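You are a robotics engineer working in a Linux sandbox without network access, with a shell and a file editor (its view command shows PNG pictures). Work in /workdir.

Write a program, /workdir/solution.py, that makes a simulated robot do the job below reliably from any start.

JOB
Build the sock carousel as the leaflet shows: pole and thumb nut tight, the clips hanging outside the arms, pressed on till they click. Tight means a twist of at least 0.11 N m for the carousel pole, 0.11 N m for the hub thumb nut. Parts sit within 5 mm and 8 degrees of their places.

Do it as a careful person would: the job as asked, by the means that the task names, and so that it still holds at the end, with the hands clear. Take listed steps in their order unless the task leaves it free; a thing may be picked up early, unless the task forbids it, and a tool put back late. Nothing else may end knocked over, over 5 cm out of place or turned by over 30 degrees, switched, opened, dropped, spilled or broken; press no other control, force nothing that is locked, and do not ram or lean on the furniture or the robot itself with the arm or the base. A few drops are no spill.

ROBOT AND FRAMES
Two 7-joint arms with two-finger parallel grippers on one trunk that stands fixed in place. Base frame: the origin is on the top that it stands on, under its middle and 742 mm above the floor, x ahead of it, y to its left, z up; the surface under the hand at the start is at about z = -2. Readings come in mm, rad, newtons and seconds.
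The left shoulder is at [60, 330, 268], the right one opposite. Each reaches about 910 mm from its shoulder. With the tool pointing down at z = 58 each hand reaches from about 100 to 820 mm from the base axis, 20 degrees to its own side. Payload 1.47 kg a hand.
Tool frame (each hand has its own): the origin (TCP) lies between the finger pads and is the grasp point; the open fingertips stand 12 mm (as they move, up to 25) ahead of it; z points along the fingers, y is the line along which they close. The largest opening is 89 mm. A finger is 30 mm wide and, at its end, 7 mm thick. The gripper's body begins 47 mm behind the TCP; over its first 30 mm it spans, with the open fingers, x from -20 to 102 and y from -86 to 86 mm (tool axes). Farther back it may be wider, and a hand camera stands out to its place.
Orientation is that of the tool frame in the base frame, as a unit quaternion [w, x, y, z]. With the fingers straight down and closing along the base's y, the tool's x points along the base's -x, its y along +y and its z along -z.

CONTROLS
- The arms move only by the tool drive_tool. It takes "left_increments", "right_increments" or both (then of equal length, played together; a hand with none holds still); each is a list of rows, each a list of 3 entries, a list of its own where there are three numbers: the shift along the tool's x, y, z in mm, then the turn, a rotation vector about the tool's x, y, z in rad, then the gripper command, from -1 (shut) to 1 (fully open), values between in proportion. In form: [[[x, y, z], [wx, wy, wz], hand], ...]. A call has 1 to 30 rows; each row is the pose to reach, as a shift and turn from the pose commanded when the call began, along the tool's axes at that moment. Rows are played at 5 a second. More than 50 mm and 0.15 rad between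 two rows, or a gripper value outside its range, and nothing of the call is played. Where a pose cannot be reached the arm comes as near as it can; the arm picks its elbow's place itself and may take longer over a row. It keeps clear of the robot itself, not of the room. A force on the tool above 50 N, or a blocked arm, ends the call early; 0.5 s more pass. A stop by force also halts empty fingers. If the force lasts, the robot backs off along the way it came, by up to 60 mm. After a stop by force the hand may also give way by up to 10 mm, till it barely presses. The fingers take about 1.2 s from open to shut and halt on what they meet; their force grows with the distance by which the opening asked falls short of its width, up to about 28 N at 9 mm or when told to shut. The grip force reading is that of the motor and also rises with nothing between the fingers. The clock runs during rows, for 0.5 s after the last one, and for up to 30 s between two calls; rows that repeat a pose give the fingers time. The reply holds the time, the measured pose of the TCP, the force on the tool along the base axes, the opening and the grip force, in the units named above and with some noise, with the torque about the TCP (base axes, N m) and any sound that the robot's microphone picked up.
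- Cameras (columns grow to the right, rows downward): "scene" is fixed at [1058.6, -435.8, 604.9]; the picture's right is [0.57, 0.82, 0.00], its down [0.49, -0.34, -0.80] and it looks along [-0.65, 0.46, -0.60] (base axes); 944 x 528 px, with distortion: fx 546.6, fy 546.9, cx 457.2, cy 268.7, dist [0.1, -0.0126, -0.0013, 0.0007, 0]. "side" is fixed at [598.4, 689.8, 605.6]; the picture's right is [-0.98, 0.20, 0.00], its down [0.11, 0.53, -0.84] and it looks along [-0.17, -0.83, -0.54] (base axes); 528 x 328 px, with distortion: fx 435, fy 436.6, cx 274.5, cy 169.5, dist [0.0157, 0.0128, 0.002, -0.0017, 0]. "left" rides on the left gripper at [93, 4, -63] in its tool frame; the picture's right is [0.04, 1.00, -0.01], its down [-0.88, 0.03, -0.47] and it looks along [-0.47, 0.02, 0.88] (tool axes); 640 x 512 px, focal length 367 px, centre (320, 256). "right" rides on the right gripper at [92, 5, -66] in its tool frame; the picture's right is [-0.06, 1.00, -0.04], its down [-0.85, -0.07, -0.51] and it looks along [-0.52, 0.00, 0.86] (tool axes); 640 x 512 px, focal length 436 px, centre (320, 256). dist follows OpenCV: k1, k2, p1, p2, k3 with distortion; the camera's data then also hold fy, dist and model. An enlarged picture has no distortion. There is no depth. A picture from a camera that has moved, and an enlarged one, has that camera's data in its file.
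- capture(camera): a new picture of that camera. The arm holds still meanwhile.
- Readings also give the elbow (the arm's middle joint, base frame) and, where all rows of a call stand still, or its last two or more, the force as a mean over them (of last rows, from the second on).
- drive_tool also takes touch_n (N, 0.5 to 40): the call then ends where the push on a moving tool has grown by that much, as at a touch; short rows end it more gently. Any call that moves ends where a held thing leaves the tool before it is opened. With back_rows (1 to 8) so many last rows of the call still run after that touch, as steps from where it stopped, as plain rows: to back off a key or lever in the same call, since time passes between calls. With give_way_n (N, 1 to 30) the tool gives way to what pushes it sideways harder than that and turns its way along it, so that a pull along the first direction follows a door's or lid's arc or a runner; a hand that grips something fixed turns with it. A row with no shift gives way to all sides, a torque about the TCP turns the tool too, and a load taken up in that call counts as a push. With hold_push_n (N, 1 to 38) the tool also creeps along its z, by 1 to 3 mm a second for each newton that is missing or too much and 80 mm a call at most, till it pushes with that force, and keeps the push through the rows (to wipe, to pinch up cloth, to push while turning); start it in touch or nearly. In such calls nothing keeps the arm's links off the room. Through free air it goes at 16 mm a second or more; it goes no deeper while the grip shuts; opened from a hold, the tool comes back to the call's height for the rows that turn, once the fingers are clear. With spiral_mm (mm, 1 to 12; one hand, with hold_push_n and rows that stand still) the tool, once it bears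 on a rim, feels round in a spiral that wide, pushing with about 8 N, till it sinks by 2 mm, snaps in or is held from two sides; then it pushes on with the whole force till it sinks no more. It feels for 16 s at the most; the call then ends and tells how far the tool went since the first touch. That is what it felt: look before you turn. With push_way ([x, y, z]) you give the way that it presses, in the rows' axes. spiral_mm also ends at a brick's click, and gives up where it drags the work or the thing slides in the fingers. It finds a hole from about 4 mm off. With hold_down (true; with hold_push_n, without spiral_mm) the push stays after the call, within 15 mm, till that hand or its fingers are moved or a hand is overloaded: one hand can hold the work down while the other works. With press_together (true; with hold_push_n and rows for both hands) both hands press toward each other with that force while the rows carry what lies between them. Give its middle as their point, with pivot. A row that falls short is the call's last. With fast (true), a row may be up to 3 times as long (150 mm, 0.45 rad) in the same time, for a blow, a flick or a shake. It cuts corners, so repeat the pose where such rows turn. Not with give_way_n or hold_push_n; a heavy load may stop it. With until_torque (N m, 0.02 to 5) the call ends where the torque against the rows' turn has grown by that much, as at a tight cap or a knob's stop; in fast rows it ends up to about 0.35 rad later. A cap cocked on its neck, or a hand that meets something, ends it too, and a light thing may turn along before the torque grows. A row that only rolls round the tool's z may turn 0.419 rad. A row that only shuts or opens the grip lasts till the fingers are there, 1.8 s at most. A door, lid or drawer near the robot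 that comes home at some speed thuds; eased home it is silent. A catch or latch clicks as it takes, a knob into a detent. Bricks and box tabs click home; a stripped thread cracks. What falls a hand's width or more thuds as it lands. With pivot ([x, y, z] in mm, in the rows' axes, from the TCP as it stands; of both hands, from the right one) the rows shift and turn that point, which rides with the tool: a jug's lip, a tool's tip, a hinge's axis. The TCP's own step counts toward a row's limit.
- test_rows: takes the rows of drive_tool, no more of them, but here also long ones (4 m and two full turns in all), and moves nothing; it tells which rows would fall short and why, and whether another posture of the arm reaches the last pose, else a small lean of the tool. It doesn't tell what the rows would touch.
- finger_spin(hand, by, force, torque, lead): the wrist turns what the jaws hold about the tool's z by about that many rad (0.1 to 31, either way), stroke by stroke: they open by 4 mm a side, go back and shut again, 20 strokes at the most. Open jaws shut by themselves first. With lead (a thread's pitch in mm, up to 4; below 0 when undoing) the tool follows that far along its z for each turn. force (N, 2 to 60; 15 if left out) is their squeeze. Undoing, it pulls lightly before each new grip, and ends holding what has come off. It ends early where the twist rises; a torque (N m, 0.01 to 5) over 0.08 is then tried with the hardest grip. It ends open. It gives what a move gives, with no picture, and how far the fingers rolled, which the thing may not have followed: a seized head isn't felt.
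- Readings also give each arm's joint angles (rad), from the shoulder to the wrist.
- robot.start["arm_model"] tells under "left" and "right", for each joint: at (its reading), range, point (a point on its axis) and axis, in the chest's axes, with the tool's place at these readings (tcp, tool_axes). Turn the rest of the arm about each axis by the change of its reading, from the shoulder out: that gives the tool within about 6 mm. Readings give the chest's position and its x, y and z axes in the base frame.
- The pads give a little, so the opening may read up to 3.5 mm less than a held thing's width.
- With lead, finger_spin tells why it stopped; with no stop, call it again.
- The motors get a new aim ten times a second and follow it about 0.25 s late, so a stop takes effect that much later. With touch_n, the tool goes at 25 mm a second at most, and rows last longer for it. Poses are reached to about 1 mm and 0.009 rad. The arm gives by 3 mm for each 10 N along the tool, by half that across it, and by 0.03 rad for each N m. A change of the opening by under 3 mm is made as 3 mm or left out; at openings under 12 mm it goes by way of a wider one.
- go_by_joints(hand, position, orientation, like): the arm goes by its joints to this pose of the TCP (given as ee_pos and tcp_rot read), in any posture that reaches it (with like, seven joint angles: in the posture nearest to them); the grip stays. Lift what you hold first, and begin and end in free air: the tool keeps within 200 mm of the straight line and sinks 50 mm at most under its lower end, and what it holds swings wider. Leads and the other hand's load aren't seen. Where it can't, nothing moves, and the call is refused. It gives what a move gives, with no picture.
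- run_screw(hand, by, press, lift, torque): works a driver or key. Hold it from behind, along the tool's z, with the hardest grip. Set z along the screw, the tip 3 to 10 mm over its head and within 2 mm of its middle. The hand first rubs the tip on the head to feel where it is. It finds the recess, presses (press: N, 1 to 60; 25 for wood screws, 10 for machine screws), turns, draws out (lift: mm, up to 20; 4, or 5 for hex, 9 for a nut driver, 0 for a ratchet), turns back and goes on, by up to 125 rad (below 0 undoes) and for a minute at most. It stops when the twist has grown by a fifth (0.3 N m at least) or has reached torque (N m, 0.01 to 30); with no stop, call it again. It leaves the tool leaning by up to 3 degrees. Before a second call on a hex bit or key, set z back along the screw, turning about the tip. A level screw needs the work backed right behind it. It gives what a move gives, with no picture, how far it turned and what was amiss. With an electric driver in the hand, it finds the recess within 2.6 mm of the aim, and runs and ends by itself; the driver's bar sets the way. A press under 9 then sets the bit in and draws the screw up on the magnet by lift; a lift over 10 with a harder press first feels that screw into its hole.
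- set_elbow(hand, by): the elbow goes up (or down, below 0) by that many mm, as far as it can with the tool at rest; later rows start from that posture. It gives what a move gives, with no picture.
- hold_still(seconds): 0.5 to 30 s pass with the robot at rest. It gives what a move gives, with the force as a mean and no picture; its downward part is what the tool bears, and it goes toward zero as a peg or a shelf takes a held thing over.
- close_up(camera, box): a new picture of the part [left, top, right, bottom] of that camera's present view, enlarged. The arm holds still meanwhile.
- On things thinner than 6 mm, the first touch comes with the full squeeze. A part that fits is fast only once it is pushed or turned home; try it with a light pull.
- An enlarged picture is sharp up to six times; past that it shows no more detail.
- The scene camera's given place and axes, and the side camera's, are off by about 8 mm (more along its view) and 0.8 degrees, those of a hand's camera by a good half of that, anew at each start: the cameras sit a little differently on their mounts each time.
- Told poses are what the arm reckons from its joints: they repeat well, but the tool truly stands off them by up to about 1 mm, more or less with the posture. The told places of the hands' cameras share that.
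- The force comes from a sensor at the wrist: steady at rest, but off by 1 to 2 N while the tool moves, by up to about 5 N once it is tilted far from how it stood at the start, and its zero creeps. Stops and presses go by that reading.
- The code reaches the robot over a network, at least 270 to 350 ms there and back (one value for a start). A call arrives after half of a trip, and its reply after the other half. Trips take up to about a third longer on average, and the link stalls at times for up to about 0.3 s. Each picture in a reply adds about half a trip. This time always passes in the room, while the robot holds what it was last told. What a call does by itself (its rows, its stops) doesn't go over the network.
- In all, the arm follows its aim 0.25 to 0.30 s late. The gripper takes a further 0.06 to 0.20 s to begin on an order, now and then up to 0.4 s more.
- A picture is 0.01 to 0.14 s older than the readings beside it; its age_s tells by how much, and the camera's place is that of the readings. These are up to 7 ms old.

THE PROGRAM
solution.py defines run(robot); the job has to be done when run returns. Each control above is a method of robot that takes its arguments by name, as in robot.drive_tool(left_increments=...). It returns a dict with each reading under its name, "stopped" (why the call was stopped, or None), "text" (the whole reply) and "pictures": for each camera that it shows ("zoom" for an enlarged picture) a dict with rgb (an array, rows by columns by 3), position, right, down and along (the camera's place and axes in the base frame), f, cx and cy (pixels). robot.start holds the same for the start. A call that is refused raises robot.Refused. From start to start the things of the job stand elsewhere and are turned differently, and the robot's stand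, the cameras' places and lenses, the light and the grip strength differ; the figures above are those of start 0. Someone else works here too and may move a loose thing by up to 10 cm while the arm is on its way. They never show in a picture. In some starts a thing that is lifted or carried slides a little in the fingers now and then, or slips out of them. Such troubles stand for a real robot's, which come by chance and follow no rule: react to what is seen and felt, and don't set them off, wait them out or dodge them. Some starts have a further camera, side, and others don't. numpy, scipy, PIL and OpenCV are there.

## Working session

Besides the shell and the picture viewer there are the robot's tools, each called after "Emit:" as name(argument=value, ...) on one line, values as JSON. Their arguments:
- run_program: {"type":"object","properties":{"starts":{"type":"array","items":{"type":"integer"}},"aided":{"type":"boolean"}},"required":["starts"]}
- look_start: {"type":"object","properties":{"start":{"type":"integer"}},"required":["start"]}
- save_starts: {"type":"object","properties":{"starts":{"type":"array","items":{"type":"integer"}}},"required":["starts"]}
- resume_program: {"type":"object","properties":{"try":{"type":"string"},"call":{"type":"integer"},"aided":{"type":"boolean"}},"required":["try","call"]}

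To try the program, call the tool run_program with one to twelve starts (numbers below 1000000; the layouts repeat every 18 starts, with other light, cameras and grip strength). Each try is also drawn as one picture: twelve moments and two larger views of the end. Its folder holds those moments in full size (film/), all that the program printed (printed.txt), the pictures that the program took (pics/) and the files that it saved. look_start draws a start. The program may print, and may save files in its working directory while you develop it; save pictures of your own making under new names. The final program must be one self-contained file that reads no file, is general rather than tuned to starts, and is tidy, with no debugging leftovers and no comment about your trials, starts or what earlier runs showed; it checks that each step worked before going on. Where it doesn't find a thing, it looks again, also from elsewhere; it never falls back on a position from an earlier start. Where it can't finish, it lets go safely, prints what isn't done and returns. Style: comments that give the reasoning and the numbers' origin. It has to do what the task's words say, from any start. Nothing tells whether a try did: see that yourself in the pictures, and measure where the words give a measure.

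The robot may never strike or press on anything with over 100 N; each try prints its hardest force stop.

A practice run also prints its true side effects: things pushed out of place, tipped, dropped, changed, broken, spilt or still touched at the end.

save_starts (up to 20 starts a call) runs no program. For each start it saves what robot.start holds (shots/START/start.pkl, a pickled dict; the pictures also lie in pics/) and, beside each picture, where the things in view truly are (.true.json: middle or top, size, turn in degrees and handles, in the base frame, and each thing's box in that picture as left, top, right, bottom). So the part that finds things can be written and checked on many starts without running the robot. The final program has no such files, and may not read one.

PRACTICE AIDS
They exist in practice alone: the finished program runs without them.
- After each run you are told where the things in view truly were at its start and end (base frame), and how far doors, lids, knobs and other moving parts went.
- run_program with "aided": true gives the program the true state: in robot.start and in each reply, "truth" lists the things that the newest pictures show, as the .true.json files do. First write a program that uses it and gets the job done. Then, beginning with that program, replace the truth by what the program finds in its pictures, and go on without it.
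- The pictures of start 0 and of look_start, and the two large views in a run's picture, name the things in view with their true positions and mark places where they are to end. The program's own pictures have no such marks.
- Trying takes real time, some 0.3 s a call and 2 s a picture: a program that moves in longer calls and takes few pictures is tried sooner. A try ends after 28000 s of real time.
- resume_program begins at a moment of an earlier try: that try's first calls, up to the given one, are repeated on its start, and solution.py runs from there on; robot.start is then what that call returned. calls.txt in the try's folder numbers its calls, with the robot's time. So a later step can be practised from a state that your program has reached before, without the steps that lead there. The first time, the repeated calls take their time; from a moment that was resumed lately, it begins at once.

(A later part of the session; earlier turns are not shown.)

```bash
cd /workdir && cat dev/cl.sh && cat exp/real.py && cat dev/note.py && ls runs/028_start80 runs/028_start80/film && ls runs/028_start80/pics | wc -l
```

```text
#!/bin/sh
# cl.sh START PATTERN FROM COUNT : log lines after the first match
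f=$(ls -d /workdir/runs/*_start$1 | tail -1)/log.txt
awk "/$2/{p=1} p" $f | grep -v "^    \. \|^  refit\|still there" | sed 's/ slid .* #/ #/; s/grasp \[/g[/; s/stopped.*got//; s/ q \[.*//' | tail -n +${3:-1} | head -${4:-50} | cut -c1-150
import time
_build=build; _survey=survey; _add=add_part
DEV['dir']=''
def NOTE(x):
    with open('log.txt','a') as f: f.write(x+'\n')
_print=print
def print(*a):
    x=' '.join(map(str,a)); NOTE(x+' c%d'%DEV['calls'])
    if x.startswith('Setback') and 'hand' in DEV:
        import pickle; pickle.dump(([],'base',np.eye(4),STATE(DEV['hand'])),open('lookc%d.pkl'%DEV['calls'],'wb'))
    if x[0]!=' ': _print(x[:110].replace('Setback: ',''))
def survey(hand):
    DEV['hand']=hand; DEV['t0']=time.time(); DEV['hand']=_survey(hand); return DEV['hand']
_call=Hand.call
def call(self,control,**k):
    r=_call(self,control,**k); DEV['t']=r['t']
    if r['stopped'] and control!='finger_spin': print('  STOP',control,r['stopped'],self.T[:3,3].round(),self.force)
    if r.get('heard'): print('  HEARD',r['heard'])
    return r
Hand.call=call
def CLOCK(): return 't %d real %d'%(DEV['t'],time.time()-DEV['t0'])
_LOOK=LOOK; _init=Hand.__init__
class Spy:
    def __init__(s,r): s.r=r; DEV['calls']=0
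    def __getattr__(s,n):
        f=getattr(s.r,n)
        if n in('start','Refused'): return f
        def g(**k):
            try: r=f(**k)
            except s.r.Refused as e:
                NOTE('  REFUSED %s %s'%(n,str(e)[:150])); raise
            DEV['calls']+=1
            if n in('capture','close_up'): DEV['truth']=r.get('truth')
            return r
        return g
NAMES={'arm hub':'hub','hub cover':'cover','carousel arm':'arm','carousel pole':'pole','hub thumb nut':'nut','sock clip':'clip'}
def LOOK(views,kind,T):
    m=apply(T,kind.shape.middle); tr=[t for t in DEV.get('truth') or [] if NAMES.get(t['name'])==kind.name]; x=''
    if tr: t=min(tr,key=lambda t:norm(m-t['centre'])); x=' E%s %d/%d'%(np.round(m-t['centre'],1),np.arccos(np.clip(T[2,2],-1,1))/DEG+.5,t['tilt'])
    x+=''.join(' yaw%d'%t['yaw'] for t in DEV.get('truth') or [] if t['name']=='arm hub' and kind.name in('arm','clip','nut'))
    return _LOOK(views,kind,T)+' c%d'%DEV['calls']+x
_run0=run
def run(robot): _run0(Spy(robot))
def note(*a):
    def f(x):
        if isinstance(x,(float,np.floating)): return '%.2f'%x if abs(x)<10 else '%.1f'%x
        if isinstance(x,np.ndarray): return '['+' '.join('%.1f'%v for v in x.ravel())+']'
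        if isinstance(x,(list,tuple)): return '('+' '.join(f(v) for v in x)+')'
        return str(x)
    NOTE(' '.join(f(x) for x in a))
NOTE=print

DEV=dict(n=0,dir=None)
def LOOK(views,kind,T):
    import pickle
    if DEV['dir'] is None: return ''
    DEV['n']+=1
    P=[dict(jpg=cv2.imencode('.jpg',v.rgb,[cv2.IMWRITE_JPEG_QUALITY,97,cv2.IMWRITE_JPEG_SAMPLING_FACTOR,cv2.IMWRITE_JPEG_SAMPLING_FACTOR_444])[1],position=v.told[:3,3],along=v.told[:3,2],right=v.told[:3,0],f=v.f,cx=v.centre[0],cy=v.centre[1],white=v.white,T=v.T,blockers=[(s.T,s.half,s.round) for s in v.blockers]) for v in views]
    pickle.dump((P,kind.name,T,STATE(DEV['hand'])),open(DEV['dir']+'look%d.pkl'%DEV['n'],'wb'))
    return '#%d'%DEV['n']
def STATE(h):
    sc=h.scene; ix=lambda p: None if p is None or p not in sc.parts else sc.parts.index(p)
    return dict(sc={k:getattr(sc,k) for k in ('scale','table','board','leaflet')},furniture=[(s.T,s.half,s.round) for s in sc.furniture],main=h.name,
        parts=[(p.kind.name,p.T,p.state,ix(p.parent),p.seat,p.taken_from) for p in sc.parts],
        hands={x.name:dict({k:getattr(x,k) for k in ('T','q','gap','grip','fix','white','hold','calibrated','mount','aim')},load=ix(x.load)) for x in (h,h.other)})
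def RESTORE(st,sc,hands=()):
    sc.__dict__.update(st['sc']); sc.kinds=make_kinds(sc.scale); sc.furniture=[Solid(*x) for x in st['furniture']]
    sc.parts=[Part(sc.kinds[p[0]],p[1],p[2]) for p in st['parts']]
    for p,x in zip(sc.parts,st['parts']): p.parent,p.seat,p.taken_from=None if x[3] is None else sc.parts[x[3]],x[4],x[5]
    for h in hands:
        h.__dict__.update(st['hands'][h.name]); h.load=None if h.load is None else sc.parts[h.load]
    return sc
def CLOCK(): return ''
runs/028_start80:
calls.txt
film
film.png
log.txt
look1.pkl
look10.pkl
look11.pkl
look12.pkl
look13.pkl
look14.pkl
look15.pkl
look16.pkl
look17.pkl
look18.pkl
look19.pkl
look2.pkl
look20.pkl
look21.pkl
look22.pkl
look23.pkl
look24.pkl
look25.pkl
look26.pkl
look27.pkl
look28.pkl
look29.pkl
look3.pkl
look30.pkl
look31.pkl
look32.pkl
look33.pkl
look34.pkl
look35.pkl
look36.pkl
look37.pkl
look38.pkl
look39.pkl
look4.pkl
look40.pkl
look41.pkl
look42.pkl
look43.pkl
look44.pkl
look45.pkl
look46.pkl
look47.pkl
look48.pkl
look49.pkl
look5.pkl
look50.pkl
look51.pkl
look52.pkl
look53.pkl
look54.pkl
look55.pkl
look56.pkl
look57.pkl
look58.pkl
look59.pkl
look6.pkl
look60.pkl
look61.pkl
look62.pkl
look63.pkl
look64.pkl
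look65.pkl
look66.pkl
look67.pkl
look68.pkl
look69.pkl
look7.pkl
look70.pkl
look71.pkl
look72.pkl
look73.pkl
look74.pkl
look75.pkl
look76.pkl
look77.pkl
look78.pkl
look79.pkl
look8.pkl
look80.pkl
look81.pkl
look82.pkl
look83.pkl
look84.pkl
look85.pkl
look86.pkl
look87.pkl
look88.pkl
look89.pkl
look9.pkl
look90.pkl
lookc1141.pkl
lookc1199.pkl
lookc1298.pkl
lookc1397.pkl
lookc1496.pkl
lookc1595.pkl
lookc860.pkl
pics
printed.txt
solution.py

runs/028_start80/film:
00_0s.png
01_54s.png
02_111s.png
03_222s.png
04_448s.png
05_691s.png
06_1053s.png
07_1348s.png
08_1667s.png
09_2052s.png
10_2526s.png
11_2971s.png
1138
```

```bash
cd /workdir && cat runs/028_start80/printed.txt | head -30; grep -n "Setback\|STOP\|clip" runs/028_start80/log.txt | grep -v "^[0-9]*:    \. " | cut -c1-170 | head -90
```

```text
the clip is not where it was.
a missing clip is nowhere to be seen.
the clip is not where it was.
a missing clip is nowhere to be seen.
a missing clip is nowhere to be seen.
a missing clip is nowhere to be seen.
a missing clip is nowhere to be seen.
WATCHDOG
13:found clip 0.77 [637.0 -402.6 36.2] 1.00
14:found clip 0.73 [685.2 -408.0 36.3] 0.99
15:found clip 0.68 [598.7 -413.2 34.8] 1.00
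16:found clip 0.66 [770.9 -420.8 35.8] 1.00
17:found clip 0.67 [716.6 -418.5 35.6] 1.00
18:found clip 0.63 [743.6 -410.3 36.9] 1.00
473:inspect clip 3 0.79 moved 1.16 0.03 [769.8 -420.3 36.2] up 0.99 #64 c712 E[-0.2 -0.3  0.2] 6/6 yaw15
474:seize clip right cost 1.49 grasp [7.5 -6.2 29.1] [0.0 0.3 -1.0] [-0.0 1.0 0.3] w 28.1 tool z [0.3 0.1 -1.0]
477:  hold clip 1 0 0.67 32 [-0.1 -0.1 -0.1] 0.10 slid 0.68 31 [-0.5 -0.0 0.3] 1.33
479:put clip 0.44 tool z [-0.1 0.3 -1.0] q [-0.1 0.2 0.0 1.7 0.2 1.3 -2.0]
481:  hold clip 2 1 0.57 64 [-0.7 0.8 -0.4] 0.17 slid 0.61 58 [-0.8 0.8 -0.6] 0.23
484:  hold clip 2 1 0.62 57 [0.1 -0.2 0.3] 0.21 slid 0.61 59 [0.1 -0.2 0.4] 0.52
500:  on clip H -3.19 [1.3 0.0 17.7] snap
508:  seat clip fast 0.72 H -0.22 aside 0.45 angle 0.91 #68 c747 E[ 0.5 -0.3 -1. ] 0/0 yaw15
509:== done clip t 1403 real 3594
510:inspect clip 3 0.75 moved 0.87 0.02 [742.9 -410.1 37.0] up 1.00 #69 c753 E[-0.1 -0.1  0. ] 2/2 yaw15
511:seize clip right cost 1.38 grasp [7.5 -0.0 27.0] [0.0 0.0 -1.0] [-0.0 1.0 0.0] w 28.1 tool z [0.0 0.0 -1.0]
514:  hold clip 1 0 0.60 44 [-0.1 0.2 -0.1] 0.06 slid 0.65 38 [-1.4 0.2 0.9] 2.08
516:put clip 0.51 tool z [0.0 -0.0 -1.0] q [0.2 -0.4 0.0 2.4 -0.0 1.2 2.5]
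518:  hold clip 2 1 0.64 45 [-0.3 0.0 -0.4] 0.20 slid 0.68 39 [-2.1 0.1 0.9] 2.35
521:  hold clip 2 1 0.62 45 [0.1 -0.1 0.2] 0.11 slid 0.67 41 [-1.5 -0.0 1.7] 2.53
539:  on clip H -2.81 [-5.7 2.9 30.8] snap
547:  seat clip fast 0.73 H 0.78 aside 0.25 angle 0.92 #73 c791 E[ 0.7 -0.  -0.4] 1/0 yaw15
548:== done clip t 1467 real 3768
549:inspect clip 3 0.86 moved 0.63 0.03 [716.1 -418.1 36.1] up 0.99 #74 c797 E[ 0.1 -0.1  0.1] 6/6 yaw15
550:seize clip right cost 1.16 grasp [7.5 -0.0 28.5] [0.0 0.0 -1.0] [-0.0 1.0 0.0] w 28.1 tool z [0.0 0.1 -1.0]
553:  hold clip 1 0 0.63 41 [0.0 0.2 0.0] 0.01 slid 0.70 33 [-1.4 0.2 1.7] 3.01
555:put clip 0.44 tool z [-0.0 -0.0 -1.0] q [0.4 -0.1 -0.2 2.0 -0.0 1.2 -2.7]
557:  hold clip 2 1 0.52 96 [-0.1 -0.0 0.1] 0.24 SLID 0.62 77 [-0.5 -0.1 0.9] 1.40
560:  hold clip 2 1 0.61 73 [0.4 0.1 0.3] 0.52 slid 0.62 72 [0.3 0.1 0.4] 0.87
580:  on clip H -7.84 [-0.9 4.7 35.1] 
593:  pressed clip H -5.43 [0.4 3.0 28.0] snap
601:  seat clip fast 0.71 H -0.53 aside 0.58 angle 3.83 #78 c854 E[ 0.4 -0.3 -0.4] 0/1 yaw14
602:== done clip t 1556 real 4035
603:inspect clip 3 0.06 moved 6.00 0.06 [680.1 -408.2 34.9] up 1.00 #79 c860 E[44.1 -6.2 -2.1] 5/2 yaw14
604:Setback: the clip is not where it was. c860
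612:inspect clip 3 0.76 moved 1.38 0.01 [636.0 -402.7 37.0] up 1.00 #80 c965 E[-0.  -0.7 -0. ] 2/2 yaw14
613:seize clip right cost 1.17 grasp [7.5 -0.0 28.5] [0.0 0.0 -1.0] [-0.0 1.0 0.0] w 28.1 tool z [0.0 0.0 -1.0]
616:  hold clip 1 0 0.64 39 [0.1 0.5 0.1] 0.11 slid 0.67 35 [-0.4 0.5 0.7] 1.65
618:put clip 0.48 tool z [-0.0 0.0 -1.0] q [-0.2 0.1 0.0 1.9 0.0 1.2 -0.9]
620:  hold clip 2 1 0.62 58 [0.2 -0.1 0.1] 0.29 slid 0.64 56 [-0.1 -0.1 0.4] 1.60
623:  hold clip 2 1 0.63 57 [-0.1 0.1 -0.0] 0.09 slid 0.65 54 [-0.5 0.1 0.4] 1.49
641:  on clip H -4.95 [1.7 -2.0 24.1] snap
649:  seat clip fast 0.67 H 0.20 aside 0.59 angle 1.68 #84 c1002 E[ 0.1 -0.2 -0.5] 0/0 yaw14
650:== done clip t 1806 real 4543
651:inspect clip 3 0.75 moved 1.57 0.06 [597.8 -414.4 35.6] up 1.00 #85 c1010 E[-0.2 -0.4 -0.4] 3/3 yaw14
652:seize clip right cost 1.58 grasp [7.5 6.6 30.6] [-0.0 -0.3 -1.0] [-0.0 1.0 -0.3] w 28.1 tool z [-0.3 0.1 -1.0]
655:  hold clip 1 0 0.68 37 [-0.2 -0.3 -0.2] 0.06 slid 0.70 35 [-1.8 -0.3 1.4] 1.38
657:put clip 0.48 tool z [-0.1 0.3 -1.0] q [-0.3 -0.4 -0.0 2.4 0.2 1.3 0.9]
659:  hold clip 2 1 0.51 81 [-0.4 0.3 0.2] 0.35 SLID 0.67 55 [-0.1 0.3 3.3] 1.97
662:  hold clip 2 1 0.70 49 [0.3 0.2 -0.3] 0.22 slid 0.70 49 [0.4 0.1 -0.5] 0.46
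678:  on clip H -5.66 [-7.5 -0.9 25.5] snap
686:  seat clip fast 0.72 H 0.04 aside 0.27 angle 0.21 #89 c1048 E[ 0.5 -0.2 -0.5] 0/0 yaw14
687:== done clip t 1877 real 4710
688:Setback: a missing clip is nowhere to be seen. c1141
696:found clip 0.57 [323.5 -789.5 8.6] 0.04
697:inspect clip 3 0.07 moved 2.54 0.05 [323.6 -789.4 10.6] up 0.07 #90 c1199 E[ -55.4 -415.4 -195.4] 86/0 yaw14
698:Setback: the clip is not where it was. c1199
706:Setback: a missing clip is nowhere to be seen. c1298
714:Setback: a missing clip is nowhere to be seen. c1397
722:Setback: a missing clip is nowhere to be seen. c1496
730:Setback: a missing clip is nowhere to be seen. c1595
```

```bash
cd /workdir && cat src/n_build.py src/l_handle.py
```

```text
# --------------------------------------------------------------------------
# The job.
# --------------------------------------------------------------------------

def advance(hand, name, setbacks):
    """Takes the next step toward one more fitted part of this kind, from however things stand."""
    scene = hand.scene
    if scene.having(name, "fast"):
        measure_carousel(hand)
    elif scene.having(name, "set"):
        (screw_tight if name in ("pole", "nut") else press_home)(hand, scene.having(name, "set")[0])
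    elif hand.load is not None:
        put_on(hand)
    elif hand.other.load is not None:
        hand_over(hand.other, hand)
    elif scene.having(name, "loose") and (scene.sought == name or not scene.lacks(name)):
        pick_up(hand, name)
    else:
        search(hand, name, setbacks > 2)


def recover(hand):
    """After a setback: looks at the carousel again. A held part that keeps making trouble is laid down, to be taken anew."""
    for each in (hand, hand.other):
        if each.load is not None:
            each.load.tries += 1
            if each.load.tries % 3 == 0:
                set_down(each)
    hand.other.rest()
    measure_carousel(hand)


def add_part(hand, name):
    """Fits one more part of this kind. A part takes about six steps; eight setbacks with one are the limit."""
    wanted, setbacks, upset = len(hand.scene.having(name, "fitted")) + 1, 0, False
    for _ in range(50):
        try:
            if upset:
                recover(hand)
            else:
                advance(hand, name, setbacks)
            upset = False
        except (Trouble, hand.robot.Refused) as trouble:
            print(f"Setback: {trouble}.")
            setbacks, upset = setbacks + 1, True
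            if setbacks > 8:
                raise
        if len(hand.scene.having(name, "fitted")) >= wanted:
            return
    raise Trouble(f"the {name} gets no nearer to its place")


def build(hand):
    scene = hand.scene
    for attempt in range(3):
        try:
            hand = survey(hand)
            measure_carousel(hand)
            break
        except Trouble as trouble:
            print(f"Setback: {trouble}.")
            if attempt == 2:
                raise
    for name in JOINTS:
        while len(scene.having(name, "fitted")) < scene.kinds[name].count:
            add_part(hand, name)
            note('== done', name, CLOCK())
    # Pressing on the arms' ends may have worked a thread loose, and a twist on the nut tries both.
    scene.having("nut")[0].state = "set"
    add_part(hand, "nut")


def run(robot):
    scene = Scene()
    right, left = Hand(robot, "right", scene), Hand(robot, "left", scene)
    right.other, left.other = left, right
    try:
        build(right)
        print("The carousel is built.")
    except (Trouble, robot.Refused) as trouble:
        counts = {name: scene.kinds[name].count - len(scene.having(name, "fitted")) for name in JOINTS}
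        print(f"Not finished: {trouble}. Not fitted:", ", ".join(f"{n} x {name}" for name, n in counts.items() if n))
    for hand in (right, left):
        try:
            if hand.load is not None:
                set_down(hand)
            hand.rest()
        except (Trouble, robot.Refused) as trouble:
            print(f"The {hand.name} hand stays where it is: {trouble}.")
# --------------------------------------------------------------------------
# Taking, passing and setting down parts.
# --------------------------------------------------------------------------

def approach(station, T):
    """Travels to the pose T close to a station, in that station's posture."""
    (q,), _ = station.hand.chain.solve(T, [station.q])
    if not station.hand.go(q):
        raise Trouble("there is no free way for the arm")


def grasp_now(hand):
    return Grasp(inv(hand.hold), hand.gap + 1, 0)


def seize(station, part):
    """Shuts the fingers on the part, after a last look that it is still there."""
    hand, shape, tool = station.hand, part.kind.shape, station.tool
    note('seize', part.kind.name, hand.name, 'cost', station.cost, 'grasp', station.grasp.T[:3, 3], station.grasp.T[:3, 2], station.grasp.T[:3, 0], 'w', station.grasp.width, 'tool z', tool[:3, 2])
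    hand.jaws(station.opening)
    approach(station, tool @ shift(z=-BACK))
    if hand.calibrated:
        view, others = hand.snap(part.middle, shape.size / 2 + 8), hand.scene.solids([part])
        T = fit([view], shape, part.T, 1.5, 0.5, (1, 1, 1, 0.01, 0.01, 0.01), others)
        met, total = edge_counts([view], shape, T, 0.5, others)
        note('  still there', met / total, int(total), (T - part.T)[:3, 3])
        if total > 30 and met / total < 0.7 * part.kind.proof:
            raise Trouble(f"the {part.kind.name} has been moved")
    # The force reading is off by up to 2 N while the tool moves, so 5 N is a real touch.
    if not hand.slide(tool @ shift(z=-15), 10, touch_n=5)["stopped"]:
        hand.slide(tool, 3, touch_n=5)
    short = (inv(hand.T) @ tool)[:3, 3]
    if norm(short) < 2.5:
        hand.jaws(0)
    else:
        hand.barred.append(tool)
    note('  shut', short, 'gap', hand.gap, hand.force)
    # The pads give by up to 3.5 mm.
    if not station.grasp.width - 4.5 < hand.gap < station.grasp.width + 1.5:
        withdraw(hand, station.opening)
        raise Trouble(f"the fingers did not get the {part.kind.name}")
    hand.load, hand.hold, part.state = part, shift(short[0], 0, short[2]) @ inv(station.grasp.T), "held"


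def withdraw(hand, opening):
    hand.jaws(opening)
    hand.slide(hand.aim @ shift(z=-BACK), 12)


def let_go(hand, state):
    hand.release(state)
    withdraw(hand, hand.gap + PLAY + 1)


def seat_stations(hand, part, grasps):
    """The stations for setting the part on a free seat, the best first. It helps
    if a fixed camera sees the seat from another side than the hand's own camera."""
    scene, goals = hand.scene, [shift(z=1) @ T for T in free_seats(hand.scene, part.kind)[1]]

    def rated(station):
        seat = goals[station.target][:3, 3]
        own = unit((station.tool @ hand.mount)[:3, 3] - seat)
        alike = min([own @ unit(watcher.whole.eye - seat) for watcher in scene.watchers] or [0])
        return station._replace(cost=station.cost + 0.3 * max(alike, 0) + 2 * max(alike - 0.8, 0))

    found = stations(hand, grasps, goals, scene.solids([part]), JOINTS[part.kind.name].entry + HOVER)
    return sorted(map(rated, found), key=lambda station: station.cost)


def final_grasps(hand, part):
    """A choice of the grasps with which the hand can set the part on a free seat."""
    found = []
    for batch in batches(part.kind):
        if len(found) < len(batch):
            found += best_of_each(seat_stations(hand, part, batch))
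    return [Grasp(s.grasp.T, s.grasp.width, s.cost) for s in found]


def straight_on(hand, part, play=PLAY):
    """The best station at which the hand can take the part so as to set it on a free seat; or None."""
    solids, found = hand.scene.solids([part]), []
    for batch in batches(part.kind):
        # Even the easiest two stations add about 0.5 to twice the grasp's own cost.
        if found and (2 * batch[0].cost + 0.5 > min(found)[0] or len(found) > 60):
            break
        picks = {id(s.grasp): s for s in stations(hand, batch, part.kind.twins(part.T), solids, LIFT, play)[::-1]}
        for put in best_of_each(seat_stations(hand, part, [s.grasp for s in picks.values()])):
            found.append((picks[id(put.grasp)].cost + put.cost, len(found), picks[id(put.grasp)]))
    return min(found)[2] if found else None


def first_grasp(hand, part):
    """Where to take a loose part. If the builder can't take it straight to its seat, because of how or where
    it lies, it goes by way of the other hand; failing that, it is taken anyhow and laid somewhere better."""
    station = straight_on(hand, part) or straight_on(hand, part, PLAY / 2)
    if station:
        return station
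    kind, solids, finals = part.kind, hand.scene.solids([part]), final_grasps(hand, part)
    # In a tight spot the jaws may come a little askew or aside; they square the part up as they shut.
    place = about(part.T, kind.shape.middle)
    askew = [place(np.array([0, y, z, roll, 0, 0]))
             for y, z in ((0, 0), (3, 0), (-3, 0), (0, 3), (0, -3)) for roll in (0, -0.2, 0.2, -0.4, 0.4)]
    for poses, play in ((kind.twins(part.T), PLAY), (kind.twins(part.T), PLAY / 2), (askew, PLAY)):
        anyhow = []
        for picker in (hand.other, hand):
            picks = best_of_each([s for batch in batches(kind) for s in stations(picker, batch, poses, solids, LIFT, play)])
            for station in picks[::1 + len(picks) // 8]:
                if passing(picker, kind, station.grasp, finals, hand):
                    return station
            anyhow += picks[:1]
        if anyhow:
            return min(anyhow, key=lambda station: station.cost)
    hand.barred, hand.other.barred = [], []
    raise Trouble(f"there is no way to take the {kind.name}")


def next_part(hand, name):
    """The loose part to take next: none that lies under another or has just made trouble, and
    the awkward ones while most seats are free, as long as they can go straight on."""
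    def unready(part):
        others = [s for other in hand.scene.parts if other is not part and other.state == "loose" for s in other.solids()]
        return part.tries // 2 + any(overlap(part.kind.shape, shift(z=z) @ part.T, others) > 2 for z in (6, 12, 20, 30))

    loose = hand.scene.having(name, "loose")
    ready = sorted((part for part in loose if unready(part) == min(map(unready, loose))),
                   key=lambda part: (round(part.T[2, 2]), -norm(part.middle - hand.chain.shoulder)))
    return next((part for part in ready if len(ready) > 1 and straight_on(hand, part)), ready[0])


def pick_up(hand, name):
    part = next_part(hand, name)
    part.tries += 1
    inspect(hand, part)
    station = first_grasp(hand, part)
    station.hand.other.rest()
    seize(station, part)
    part.taken_from = part.T
    if station.hand.slide(raised(station.hand, station.hand.aim, LIFT), 10)["stopped"]:
        station.hand.still()
        let_go(station.hand, "loose")
        raise Trouble(f"the {name} is caught on something")


def hand_over(giver, builder):
    """Passes the part to the other hand, or where that can't be done, lays it within the reach of both."""
    part = giver.load
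    pair = passing(giver, part.kind, grasp_now(giver), final_grasps(builder, part), builder)
    if not pair:
        return set_down(giver, elsewhere=True)
    giver.other.rest()
    approach(pair[0], pair[0].tool)
    if giver is builder:
        check_hold(giver, [look_at_load(giver)])
    part.T = giver.T @ giver.hold
    if giver is not builder:
        inspect(builder, part)
        giver.hold = inv(giver.T) @ part.T
    seize(pair[1]._replace(tool=part.T @ pair[1].grasp.T), part)
    let_go(giver, "held")
    giver.rest()


def clear_spots(hand):
    """Poses for laying the held part on the board or between it and the leaflet: as it lay before, or with
    the fingers pointing down. The best have room all round, also from the carousel, and both hands reach them."""
    scene, part, poses, costs = hand.scene, hand.load, [], []
    for x, y in itertools.product(range(-320, 321, 40), (-5, 30, 65, 95, 215)):
        spot = apply(scene.board, (x, y, 0 if y < 150 else scene.table - scene.board[2, 3]))
        cost = (max(max(norm((spot - each.chain.shoulder)[:2]) for each in (hand, hand.other)) - 620, 0) / 4
                + max(200 - norm(spot - scene.having("base")[0].middle), 0) / 4
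                - min([s.distance(spot + 10 * EZ) for s in scene.solids() if s.high[2] > spot[2] + 2] + [70]))
        for (extra, R), angle in itertools.product(((0, part.taken_from), (30, turn(EX, np.pi) @ hand.hold)), range(0, 360, 90)):
            T = shift(*spot) @ turn(EZ, angle * DEG) @ pose(R[:3, :3]) @ shift(*-part.kind.shape.middle)
            poses.append(shift(z=spot[2] - apply(T, part.kind.shape.core)[:, 2].min()) @ T)
            costs.append(cost + extra)
    return [poses[k] for k in np.argsort(costs)]


def set_down(hand, elsewhere=False):
    """Puts the part back where it came from, or else on a clear spot. A clip would topple off its rail."""
    part, clear = hand.load, clear_spots(hand)
    back = [] if elsewhere or part.kind.name == "clip" else [part.taken_from]
    for some in (back, clear[:12], clear[12:60], clear[60:300]):
        for station in stations(hand, [grasp_now(hand)], [shift(z=4) @ T for T in some], hand.scene.solids(), BACK)[:1]:
            note('set down', part.kind.name, hand.name, station.tool[:3, 3])
            hand.other.rest()
            approach(station, raised(hand, station.tool, BACK))
            hand.slide(shift(z=-8) @ station.tool, 3, touch_n=4)
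            return let_go(hand, "loose")
    raise Trouble(f"there is no place for the {part.kind.name}")
```

```bash
cd /workdir && sed -n '549,612p' runs/028_start80/log.txt | cut -c1-170; sed -n '795,812p' runs/028_start80/calls.txt | cut -c1-220
```

```text
inspect clip 3 0.86 moved 0.63 0.03 [716.1 -418.1 36.1] up 0.99 #74 c797 E[ 0.1 -0.1  0.1] 6/6 yaw15
seize clip right cost 1.16 grasp [7.5 -0.0 28.5] [0.0 0.0 -1.0] [-0.0 1.0 0.0] w 28.1 tool z [0.0 0.1 -1.0]
  still there 0.77 133 [-0.3 -0.4 0.1]
  shut [-0.6 -0.9 0.5] gap 28.0 [0.1 2.8 3.5]
  hold clip 1 0 0.63 41 [0.0 0.2 0.0] 0.01 slid 0.70 33 [-1.4 0.2 1.7] 3.01
  held 0.63 [0.0 0.2 0.0] 0.01 #75 c805 E[-0.  -0.2  0.7] 6/6 yaw15
put clip 0.44 tool z [-0.0 -0.0 -1.0] q [0.4 -0.1 -0.2 2.0 -0.0 1.2 -2.7]
  refit [-0.0 -0.0 0.0] [0.1 0.1 -0.1] (0.66 0.76)
  hold clip 2 1 0.52 96 [-0.1 -0.0 0.1] 0.24 SLID 0.62 77 [-0.5 -0.1 0.9] 1.40
  held 0.62 [-0.5 -0.1 0.9] 1.39 #76 c809 E[ 0.6 -0.5 -0.1] 2/1 yaw15
  refit [-0.0 0.0 0.0] [0.0 0.1 0.0] (0.70 0.77)
  hold clip 2 1 0.61 73 [0.4 0.1 0.3] 0.52 slid 0.62 72 [0.3 0.1 0.4] 0.87
  held 0.62 [0.3 0.0 0.4] 0.63 #77 c812 E[-0.1  0.2 -0.2] 0/1 yaw15
    . 7.76 [0.0 0.0 0.0] [0.0 0.0]
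    . 5.76 [-0.1 0.5 0.4] [0.0 -0.1]
    . 4.36 [0.0 1.0 2.0] [0.4 0.0]
    . 0.46 [0.2 0.5 -0.1] [0.1 -0.1]
    . -0.14 [0.1 0.6 1.2] [0.0 0.1]
  try (0 0) H 0.36 of 6.55 [0.1 0.6 1.2] at [0.1 -0.1]
    . 8.36 [0.1 0.6 1.2] [0.0 0.0]
    . 7.26 [-0.4 0.6 4.4] [0.3 -0.2]
    . 6.86 [0.1 0.9 7.6] [0.4 -0.3]
    . 6.26 [-1.1 0.7 12.0] [0.7 -0.8]
    . 5.36 [-0.3 1.0 14.7] [0.9 -1.0]
    . 4.16 [-1.0 1.2 17.8] [1.2 -1.1]
    . 3.76 [-1.3 2.0 20.2] [1.3 -1.3]
    . 2.86 [-0.5 2.6 23.5] [1.8 -1.3]
    . 1.16 [0.7 2.9 24.8] [1.4 -1.6]
    . 0.16 [0.6 3.3 27.7] [1.7 -1.1]
    . 0.26 [-0.6 4.1 32.2] [2.7 -1.3]
    . 0.16 [-0.9 4.7 35.1] [2.8 -1.2]
  on clip H -7.84 [-0.9 4.7 35.1] 
    . 12.0 [0.0 0.0 0.0] [0.0 0.0]
    . 8.87 [-0.1 -0.2 -0.2] [-0.1 0.2]
    . 7.47 [0.0 0.0 2.5] [0.1 -0.3]
    . 6.87 [0.0 0.3 5.3] [0.5 -0.6]
    . 6.27 [-1.2 0.0 9.1] [0.7 -0.6]
    . 5.87 [-1.8 0.9 12.1] [0.9 -1.2]
    . 5.47 [-0.9 0.8 14.9] [1.0 -1.4]
    . 4.87 [0.2 1.0 18.4] [1.3 -1.1]
    . 4.37 [-0.5 2.0 22.6] [1.5 -1.2]
    . 3.87 [-1.6 2.7 25.8] [1.6 -1.3]
  HEARD snap c846
    . 2.57 [0.4 3.0 28.0] [1.9 -1.6]
  pressed clip H -5.43 [0.4 3.0 28.0] snap
  refit [-0.5 -0.1 0.3] [-0.1 -0.0 -0.5] (0.70 0.73 0.74)
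  swing 0.83 -2.17 [-0.2 -4.6 -0.6]
  swing 0.86 0.41 [0.0 0.1 0.2]
  swing 0.85 -0.07 [0.0 0.1 0.0]
  swing 0.82 -1.20 [-0.1 -0.2 0.1]
  swing 0.85 -0.10 [0.0 -0.0 -0.2]
  swing 0.84 -1.95 [0.0 -0.1 0.4]
  seat clip fast 0.71 H -0.53 aside 0.58 angle 3.83 #78 c854 E[ 0.4 -0.3 -0.4] 0/1 yaw14
== done clip t 1556 real 4035
inspect clip 3 0.06 moved 6.00 0.06 [680.1 -408.2 34.9] up 1.00 #79 c860 E[44.1 -6.2 -2.1] 5/2 yaw14
Setback: the clip is not where it was. c860
  refit [0.2 0.1 -0.2] [0.0 0.0 0.0] (0.73 0.72 0.74)
  swing 0.81 -2.31 [-0.0 0.0 0.0]
  swing 0.90 0.25 [-0.0 -0.0 0.0]
  swing 0.79 -0.06 [-0.0 0.0 -0.1]
  swing 0.86 -1.43 [0.1 -0.2 -0.4]
  swing 0.83 -0.13 [0.0 -0.1 0.1]
  swing 0.85 -1.96 [0.0 -0.0 0.1]
inspect clip 3 0.76 moved 1.38 0.01 [636.0 -402.7 37.0] up 1.00 #80 c965 E[-0.  -0.7 -0. ] 2/2 yaw14
795 1475.2 s close_up
796 1478.6 s go_by_joints
797 1478.9 s close_up
798 1480.9 s drive_tool
799 1483.4 s go_by_joints
800 1483.7 s close_up
801 1485.7 s drive_tool
802 1487.5 s drive_tool
803 1489.2 s drive_tool
804 1491.2 s drive_tool
805 1491.5 s close_up
806 1493.3 s go_by_joints
807 1497.0 s go_by_joints
808 1497.3 s close_up
809 1497.8 s close_up
810 1500.1 s drive_tool
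811 1500.4 s close_up
812 1500.9 s close_up
```

```bash
cd /workdir && cat src/i_grasp.py src/f_parts.py; ls runs/028_start80/pics | sed -n '500,540p' | tr '\n' ' '
```

```text
# --------------------------------------------------------------------------
# Choosing grasps.
# --------------------------------------------------------------------------

PLAY = 9.0      # the jaws stand this much wider than a part when they come and go
BACK = 40.0     # and they come and go straight along the fingers for this far
LIFT = 60.0     # a part is first raised by this much, which clears the rails and the spindle
HOVER = 25.0    # and it arrives this far over what it goes on

Station = namedtuple("Station", "cost hand grasp opening tool q target")


def raised(hand, tools, lift):
    """The tool poses raised by lift; at the end of the arm's reach, also drawn in so as to need no more of it."""
    wrists, tools = hand.chain.to_wrist(tools), np.array(tools)
    excess = np.maximum(norm(wrists + lift * EZ) - np.maximum(norm(wrists), 700), 0)
    tools[..., :3, 3] += lift * EZ - excess[..., None] * unit(wrists)
    return tools


def stations(hand, grasps, poses, solids, lift, play=PLAY):
    """The ways for the hand to hold a part at one of the poses with one of the grasps, the best first.
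    The open fingers must come and go freely, and the hand must be able to rise by lift."""
    if not len(grasps) or not len(poses):
        return []
    tools = (np.array(poses)[None] @ np.array([g.T for g in grasps])[:, None]).reshape(-1, 4, 4)
    widths = np.repeat([g.width for g in grasps], len(poses))
    # The wrist reaches 725 mm from the shoulder at the most.
    index = np.flatnonzero(norm(hand.chain.to_wrist(tools)) < 725)
    for barred in hand.barred:
        index = index[np.abs((tools[index] - barred) / (0.3, 0.3, 0.3, 15)).max((1, 2)) > 1]
    free = np.full(len(tools), 6.0)
    # The first test takes only every ninth ball, to weed out most of the grasps cheaply.
    for wider, back, up, stride in ((play, 0, 0, 9), (play, 0, 0, 1), (0, 0, 0, 1), (play, BACK / 3, 0, 1),
                                    (play, BACK, 0, 1), (0, 0, lift / 5, 1), (0, 0, lift / 2, 1), (0, 0, lift, 1)):
        for width in np.unique(widths[index]):
            some = index[widths[index] == width]
            balls = carried(hand.balls(width + wider, True)[::stride], shift(z=up) @ tools[some] @ shift(z=-back))
            free[some] = np.minimum(free[some], room(balls, solids, 6))
        index = index[free[index] > 1.0]
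    ways = [(k, q) for k, some in zip(index, hand.chain.postures(tools[index]) if len(index) else ()) for q in some]
    if not ways:
        return []
    index, Q = (np.array(column) for column in zip(*ways))
    gripper, parked = hand.balls(widths.max() + play), hand.other.whole_body(hand.other.rest_posture())
    good = hand.clearance(Q, solids, gripper, parked, at_work=True) > 12
    for away in (tools[index] @ shift(z=-BACK), raised(hand, tools[index], lift)):
        beside, reached = hand.chain.solve(away, Q)
        good &= reached & (np.abs(beside - Q).max(1) < 0.7)
        good &= hand.clearance(beside, solids, gripper, parked, at_work=True) > 12
    found = []
    for k, q in zip(index[good], Q[good]):
        grasp = grasps[k // len(poses)]
        found.append(Station(grasp.cost + 1.2 / free[k] + hand.chain.strain(q), hand, grasp, grasp.width + play,
                             tools[k], q, k % len(poses)))
    return sorted(found, key=lambda station: station.cost)


def best_of_each(found):
    """Of the stations, only the best one for each grasp."""
    return sorted({id(s.grasp): s for s in found[::-1]}.values(), key=lambda station: station.cost)


def batches(kind):
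    size = 12 if kind.round else 60
    return [kind.grasps[first:first + size] for first in range(0, len(kind.grasps), size)]


def beside_grasp(giver, kind, held, grasps):
    """Those of the grasps with which the other hand can come to a part while the giver holds it and then leaves."""
    grasps = [Grasp(T @ g.T, g.width, g.cost) for g in grasps for T in kind.twins(np.eye(4))[::2]]
    for comes, leaves in ((0, 0), (BACK / 2, 0), (BACK, 0), (0, BACK / 2), (0, BACK)):
        solids = [s for wider in (0, PLAY) for s in giver.solids(held.T @ shift(z=-leaves), held.width + wider)]
        kept = []
        for width in {g.width for g in grasps}:
            some = [g for g in grasps if g.width == width]
            balls = np.vstack([giver.other.balls(width + wider, True) for wider in (0, PLAY)])
            # Each of the two arms may stand a millimetre off its told place.
            free = room(carried(balls, [g.T @ shift(z=-comes) for g in some]), solids, 8)
            kept += [Grasp(g.T, g.width, g.cost + 1 / gap) for g, gap in zip(some, free) if gap > 2.5]
        grasps = kept
    return sorted(grasps, key=lambda g: g.cost)


def meeting(giver, held, grasp):
    """The two stations at which the other hand can take over with the grasp, over the middle of the table; or None."""
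    taker, solids = giver.other, giver.scene.solids()
    # Each gripper is to point from its own side toward the other.
    axes = frame(np.zeros(3), held.T[:3, 2] - grasp.T[:3, 2] + 0.002 * (grasp.T - held.T)[:3, 3], held.T[:3, 0])
    poses = [frame((x, 0, z), taker.chain.shoulder - giver.chain.shoulder, EX) @ turn(EZ, angle * DEG) @ inv(axes)
             for x in (300, 400, 500) for z in (160, 260, 420) for angle in range(0, 360, 30)
             if min(s.distance(np.array([x, 0, z])) for s in solids) > 110]
    gives, takes = stations(giver, [held], poses, solids, 0), stations(taker, [grasp], poses, solids, 0)
    pairs = [(give, take) for give in gives for take in takes if give.target == take.target]
    for give, take in sorted(pairs, key=lambda pair: pair[0].cost + pair[1].cost + pair[0].tool[2, 3] / 400):
        if all(a.hand.clearance(a.q, solids, a.hand.balls(a.opening), b.hand.chain.balls(b.q) + BERTH)[0] > 16
               for a, b in ((give, take), (take, give))):
            return give, take
    return None


def passing(giver, kind, held, finals, builder):
    """The meeting that comes next on the way to the builder's holding the part by one of the finals; or None.
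    If the builder has it now, the other hand must take it so that it can give it back."""
    if giver is not builder:
        grasps = beside_grasp(giver, kind, held, finals)[:4]
    else:
        grasps = beside_grasp(giver, kind, held, kind.grasps[::1 + len(kind.grasps) // 300])
        grasps = [(g.cost + back[0].cost, k, g) for k, g in enumerate(grasps[::1 + len(grasps) // 40])
                  for back in [beside_grasp(giver.other, kind, g, finals)] if back]
        grasps = [g for _, _, g in sorted(grasps)[:6]]
    for grasp in grasps:
        pair = meeting(giver, held, grasp)
        if pair and (giver is not builder or passing(giver.other, kind, grasp, finals, builder)):
            return pair
    return None


# --------------------------------------------------------------------------
# The parts. Sizes are measured from close pictures of a full-size kit; each
# kit has one scale for all of them, which is measured anew at the start.
# --------------------------------------------------------------------------

def ramp(x, low, high):
    return np.clip((x - low) / (high - low), 0, 1)


# How well colours suit a material, from 0 to 1. Red over blue is about 1.4 for the board; the
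# orange plastic has 2.7 or more, and 1.5 or more of red over green. The added counts damp the grain.

def wooden(rgb):
    warmth = (rgb[..., 0] + 6) / (rgb[..., 2] + 6)
    return ramp(warmth, 1.18, 1.32) * ramp(warmth, 3.0, 2.4)


def orange(rgb):
    r, g, b = np.moveaxis(rgb + 6, -1, 0)
    return ramp(r / g * np.sqrt(r / b), 1.62, 2.1)


def teal(rgb):
    return ramp((rgb[..., 1] + 6) / (rgb[..., 0] + 6), 1.15, 1.4)


def grey(rgb):
    r, g, b = np.moveaxis(rgb + 12, -1, 0)
    return ramp(np.minimum(np.minimum(r, g), b) / np.maximum(np.maximum(r, g), b), 0.68, 0.84)


def pale(rgb):
    return grey(rgb) * ramp(rgb[..., 2], 20, 220)


def dark(rgb):
    return grey(rgb) * ramp(rgb[..., 1], 160, 60)


Grasp = namedtuple("Grasp", "T width cost")

# A way to lie: the size of the face that shows from above, how high over the
# table that face may be, and the poses that the part may have, seen from it.
Lie = namedtuple("Lie", "size heights poses")


def lie(size, heights, middle, depth, ups, along=EX, turns=(0, 180), slopes=(0,)):
    """The part's point middle is depth under the face, one of its axes ups is up, and along is the face's length."""
    return Lie(size, heights, [shift(z=-depth) @ turn(EZ, angle * DEG) @ turn(EY, slope * DEG) @ inv(frame(middle, up, along))
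                               for up in ups for angle in turns for slope in slopes])


class Kind:
    """A kind of part, in its own frame: z is up when it is fitted, and the origin is where it seats.
    round_ says that its turn about z does not matter. Each of the pinches is a box between two
    faces that the pads may close on, along the box's y. proof is the least share of its edges
    that pictures must bear out."""

    def __init__(self, name, count, scale, solids, colour, pinches, lies, round_=False, pitch=2.0, proof=0.5):
        self.name, self.count, self.round, self.proof = name, count, round_, proof
        self.shape = Shape([s.scaled(scale) for s in solids], pitch, colour)
        self.solids = self.shape.bulk
        self.balls = np.vstack([Solid(s.T, np.maximum(s.half, 4), s.round).balls(10) for s in self.solids])
        self.lies = [Lie(np.multiply(size, scale), np.multiply(heights, scale),
                         [pose(T[:3, :3], T[:3, 3] * scale) for T in poses]) for size, heights, poses in lies]
        rows = sorted((row for pinch, cost in pinches for row in self.grasps_on(pinch.scaled(scale), cost)),
                      key=lambda row: row[2])
        self.grasps = [Grasp(*row) for row in rows]

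    def twins(self, T):
        """The poses that are as good as T."""
        return [T @ turn(EZ, angle) for angle in np.arange(0, 360 if self.round else 1, 22.5) * DEG]

    def grasps_on(self, pinch, cost):
        """Rows of (tool pose, width, cost). Good grasps have much of the pads on the part,
        come from above, and lie near the line along which the part is pushed home."""
        width, half = 2 * pinch.half[1], pinch.half
        tip = tip_reach(width)
        face = np.array(list(itertools.product(np.linspace(-1, 1, 21), [0], np.linspace(-1, 1, 21)))) * half
        gripper = np.vstack([s.balls(12) for s in finger_solids(width + 2) + palm_solids(shift(z=-500))])
        sites = [np.linspace(-1, 1, int(h / 9) + 1) * (h - 12) if h > 20 else [0] for h in half[::2]]
        rows = []
        # At the end of the arm's reach only a lean of about 22 degrees will do.
        angles = np.array([*range(0, 181, 15), 22] if self.round else [*range(0, 360, 15), 22, -22]) * DEG
        for x, z, angle, depth, aside in itertools.product(
                *sites, angles, (-2, -0.5, 1, 2.5, 4, 6, 10, 16), [0] if half[::2].max() > 20 else (0, -9, 9, -12, 12)):
            tool = shift(x, 0, z) @ turn(EY, angle + np.pi) @ shift(aside, 0, depth - tip)
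            p = apply(inv(tool), face)
            touching = face[(np.abs(p[:, 0]) < 14) & (p[:, 2] < tip - 1) & (p[:, 2] > tip - 34)]
            bite = min(np.ptp(touching[:, ::2], axis=0) / np.minimum(2 * half[::2], 14)) if len(touching) else 0
            # A round part must be held past its middle, or it would be squeezed out.
            if bite > 0.29 and (not self.round or np.ptp(touching[:, 0]) > 1.7 * half[0]):
                tool, touching = pinch.T @ tool, apply(pinch.T, touching)
                lever, spread = norm(touching.mean(0)[:2]), norm(touching - touching.mean(0)).mean()
                area = len(touching) / len(face) * 4 * half[0] * half[2]
                slant = np.arccos(np.clip(-tool[2, 2], -1, 1))
                rows += [(tool @ turn(EZ, flip), width, cost + lever / 60 + 1 / spread + 2 / np.sqrt(area) + 0.4 * slant
                          + 0.2 / min(bite, 1) + 0.02 * abs(aside) + 0.005 * depth) for flip in (0, np.pi)]
        free = room(carried(gripper, [row[0] for row in rows]), self.solids, 2) > 0
        return [row for row, ok in zip(rows, free) if ok]


def hub_solids():
    sockets = [box((13.85, 22.15), 8.3, (5, 20), hole=True).placed(turn(EZ, k * np.pi / 3)) for k in range(6)]
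    return [rod(56, (0, 20)), rod(8.4, (0, 20), hole=True), *sockets]


def base_solids():
    return [rod(136, (0, 10.75), 2.3), rod(28, (15.7, 15.8)), rod(24, (24.8, 25.8)), rod(8, (25, 38.9)),
            rod(6, (39.4, 39.9))]


def make_kinds(scale):
    return {kind.name: kind for kind in (
        Kind("base", 1, scale, base_solids(), grey, [], [lie([136], [11, 21], 5 * EZ, 5, [EZ], turns=[0])],
             round_=True, pitch=3.0, proof=0.4),
        Kind("hub", 1, scale, hub_solids(), orange, [(box(4, 56, (0, 20)), 0)],
             [lie([56], [20, 30], 10 * EZ, 10, [EZ, -EZ], turns=(0, 20, 40)),
              lie([56, 20], [33, 43], 10 * EZ, 5, [EY])], round_=True),
        Kind("cover", 1, scale, [rod(56, (0, 3.45), 0.8), rod(22, (2.5, 11.2), 0.5), rod(8.4, (0, 11.2), hole=True)],
             orange, [(box(4, 22, (3.5, 11.2)), 0), (box(4, 56, (0, 3.45)), 0)],
             [lie([56], [4, 13, 21], 2 * EZ, 1, [EZ, -EZ], turns=[0])], round_=True),
        Kind("nut", 1, scale, [rod(30, (4.3, 15), 0.8), rod(20, (0, 5.3), 0.3), rod(9, (0, 15), hole=True)],
             dark, [(box(4, 30, (4.3, 15)), 0), (box(4, 20, (0, 4.3)), 0.5)],
             [lie([30], [11, 17, 23], 10 * EZ, 3, [EZ, -EZ], turns=(0, 90), slopes=(-22, 0, 22)),
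              lie([30, 12], [20, 30], 9 * EZ, 5, [EY])], round_=True),
        Kind("pole", 1, scale, [rod(18, (0, 169.7), 0.5), rod(7.8, (168, 222.7), 0.9)], grey, [(box(10, 18, (50, 140)), 0)],
             [lie([168, 18], [9, 19, 28], 84 * EZ, 0, [EX], EZ, slopes=(-5, 0, 5))], round_=True, proof=0.4),
        Kind("arm", 6, scale, [box((-4, 95), 12, (0, 10), 1.1), box(8, 8, (-15, 1), 0.3),
                               box((85.5, 90.5), 5, (9, 17), 0.3)], pale,
             [(box((4, 94), 12, (0, 10)), 0), (box((10, 82), 10, 12).placed(shift(z=5) @ turn(EX, np.pi / 2)), 0),
              (box(8, 8, (-15, 0)).placed(turn(EZ, np.pi / 2)), 2), (box(8, 8, (-15, 0)), 2)],
             [lie([99, 12], [11, 20, 29, 38, 47], (45.5, 0, 5), 4, [EZ, EY, -EY, -EZ], slopes=(-12, 0, 12))]),
        Kind("clip", 6, scale, [box((-7, 23), 14, (8.3, 13), 0.8), box(14, 14, (0, 9.3), 0.5),
                                box((9.4, 13.1), 12.2, (-15, 9.3), 0.4), box((18.4, 22.2), 12.2, (-15, 9.3), 0.4),
                                box((9.4, 22.2), 12.2, (-32, -14), 0.4), box((11, 21), 11, (-44, -31), 1.5)], teal,
             [(box(14, 30, (0, 13)).placed(shift(8) @ turn(EZ, np.pi / 2)), 0), (box((-7, 15), 14, (0, 13)), 0.7),
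              (box(12.2, 12.8, (-32, -10)).placed(shift(15.8) @ turn(EZ, np.pi / 2)), 1.5),
              (box((9.4, 22.2), 12.2, (-32, -10)), 1.5)],
             [lie([30, 14], [57, 65, 73], (8, 0, 13), 0, [EZ]),
              lie([55, 14], [12, 22], (15.8, 0, -15), 6, [EY, -EY, -EX], EZ),
              lie([53, 14], [22, 32], (22, 0, -15), 0, [EX], EZ, slopes=(-22, 22))], proof=0.4))}


class Part:
    """One part. It is loose, then held, set on its seat, made fast, and fitted once pictures
    show it in its place. From "set" on, seat is that place as seen from the part parent."""

    def __init__(self, kind, T, state="loose"):
        self.kind, self.T, self.state = kind, T, state
        self.parent, self.seat, self.taken_from, self.tries = None, None, T, 0

    @property
    def middle(self):
        return apply(self.T, self.kind.shape.middle)

    def solids(self):
        return placed(self.kind.solids, self.T)


1460_right.png 1463_zoom.json 1463_zoom.png 1465_zoom.json 1465_zoom.png 1467_zoom.json 1467_zoom.png 1469_right.json 1469_right.png 1471_right.json 1471_right.png 1473_right.json 1473_right.png 1475_right.json 1475_right.png 1477_right.json 1477_right.png 1479_right.json 1479_right.png 1481_right.json 1481_right.png 1483_right.json 1483_right.png 1485_right.json 1485_right.png 1487_right.json 1487_right.png 1489_right.json 1489_right.png 1491_right.json 1491_right.png 1493_right.json 1493_right.png 1495_right.json 1495_right.png 1497_right.json 1497_right.png 1500_right.json 1500_right.png 1502_right.json 1502_right.png 
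```

```bash
cd /workdir && ls runs/028_start80/pics | grep png | awk -F_ '$1>=745 && $1<=865' | sort -n | tr '\n' ' '; cat > dev/mont.py <<'E'
import sys,cv2,numpy as np,glob
d=sorted(glob.glob('/workdir/runs/*_start%s'%sys.argv[1]))[-1]
ims=[]
W=int(sys.argv[2]); 
for n in sys.argv[3:]:
    for f in sorted(glob.glob(d+'/pics/%03d_*.png'%int(n))):
        im=cv2.imread(f); s=W/im.shape[1]; H=int(W*0.8); s=min(s,H/im.shape[0]); im=cv2.resize(im,None,fx=s,fy=s,interpolation=cv2.INTER_AREA)
        o=np.zeros((H,W,3),np.uint8); o[:im.shape[0],:im.shape[1]]=im[:H,:W]; cv2.putText(o,f.split('/')[-1],(4,16),0,0.5,(0,0,255),1); ims.append(o)
c=max(1,1500//W); 
while len(ims)%c and len(ims)>c: ims.append(np.zeros_like(ims[0]))
cv2.imwrite('/workdir/dev/m1.png',np.vstack([np.hstack(ims[i:i+c]) for i in range(0,len(ims),c)]))
E
```

```text
753_zoom.png 755_zoom.png 757_zoom.png 760_zoom.png 762_zoom.png 764_zoom.png 767_zoom.png 772_zoom.png 774_zoom.png 775_zoom.png 777_zoom.png 778_zoom.png 795_zoom.png 797_zoom.png 799_zoom.png 801_zoom.png 803_zoom.png 805_zoom.png 809_zoom.png 814_zoom.png 817_zoom.png 818_zoom.png 820_zoom.png 821_zoom.png 840_zoom.png 842_zoom.png 844_zoom.png 846_zoom.png 848_zoom.png 850_zoom.png 853_zoom.png 858_zoom.png 862_zoom.png 863_zoom.png 865_zoom.png 
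```

```bash
cd /workdir && ls runs/028_start80/pics | grep png | awk -F_ '$1>=866 && $1<=925' | sort -n | tr '\n' ' '; ./py dev/mont.py 80 500 846 848 850 853 858 801
```

```text
866_zoom.png 904_zoom.png 906_zoom.png 908_zoom.png 910_zoom.png 912_zoom.png 914_zoom.png 916_zoom.png 918_zoom.png 921_zoom.png 923_right.png 925_right.png 
```

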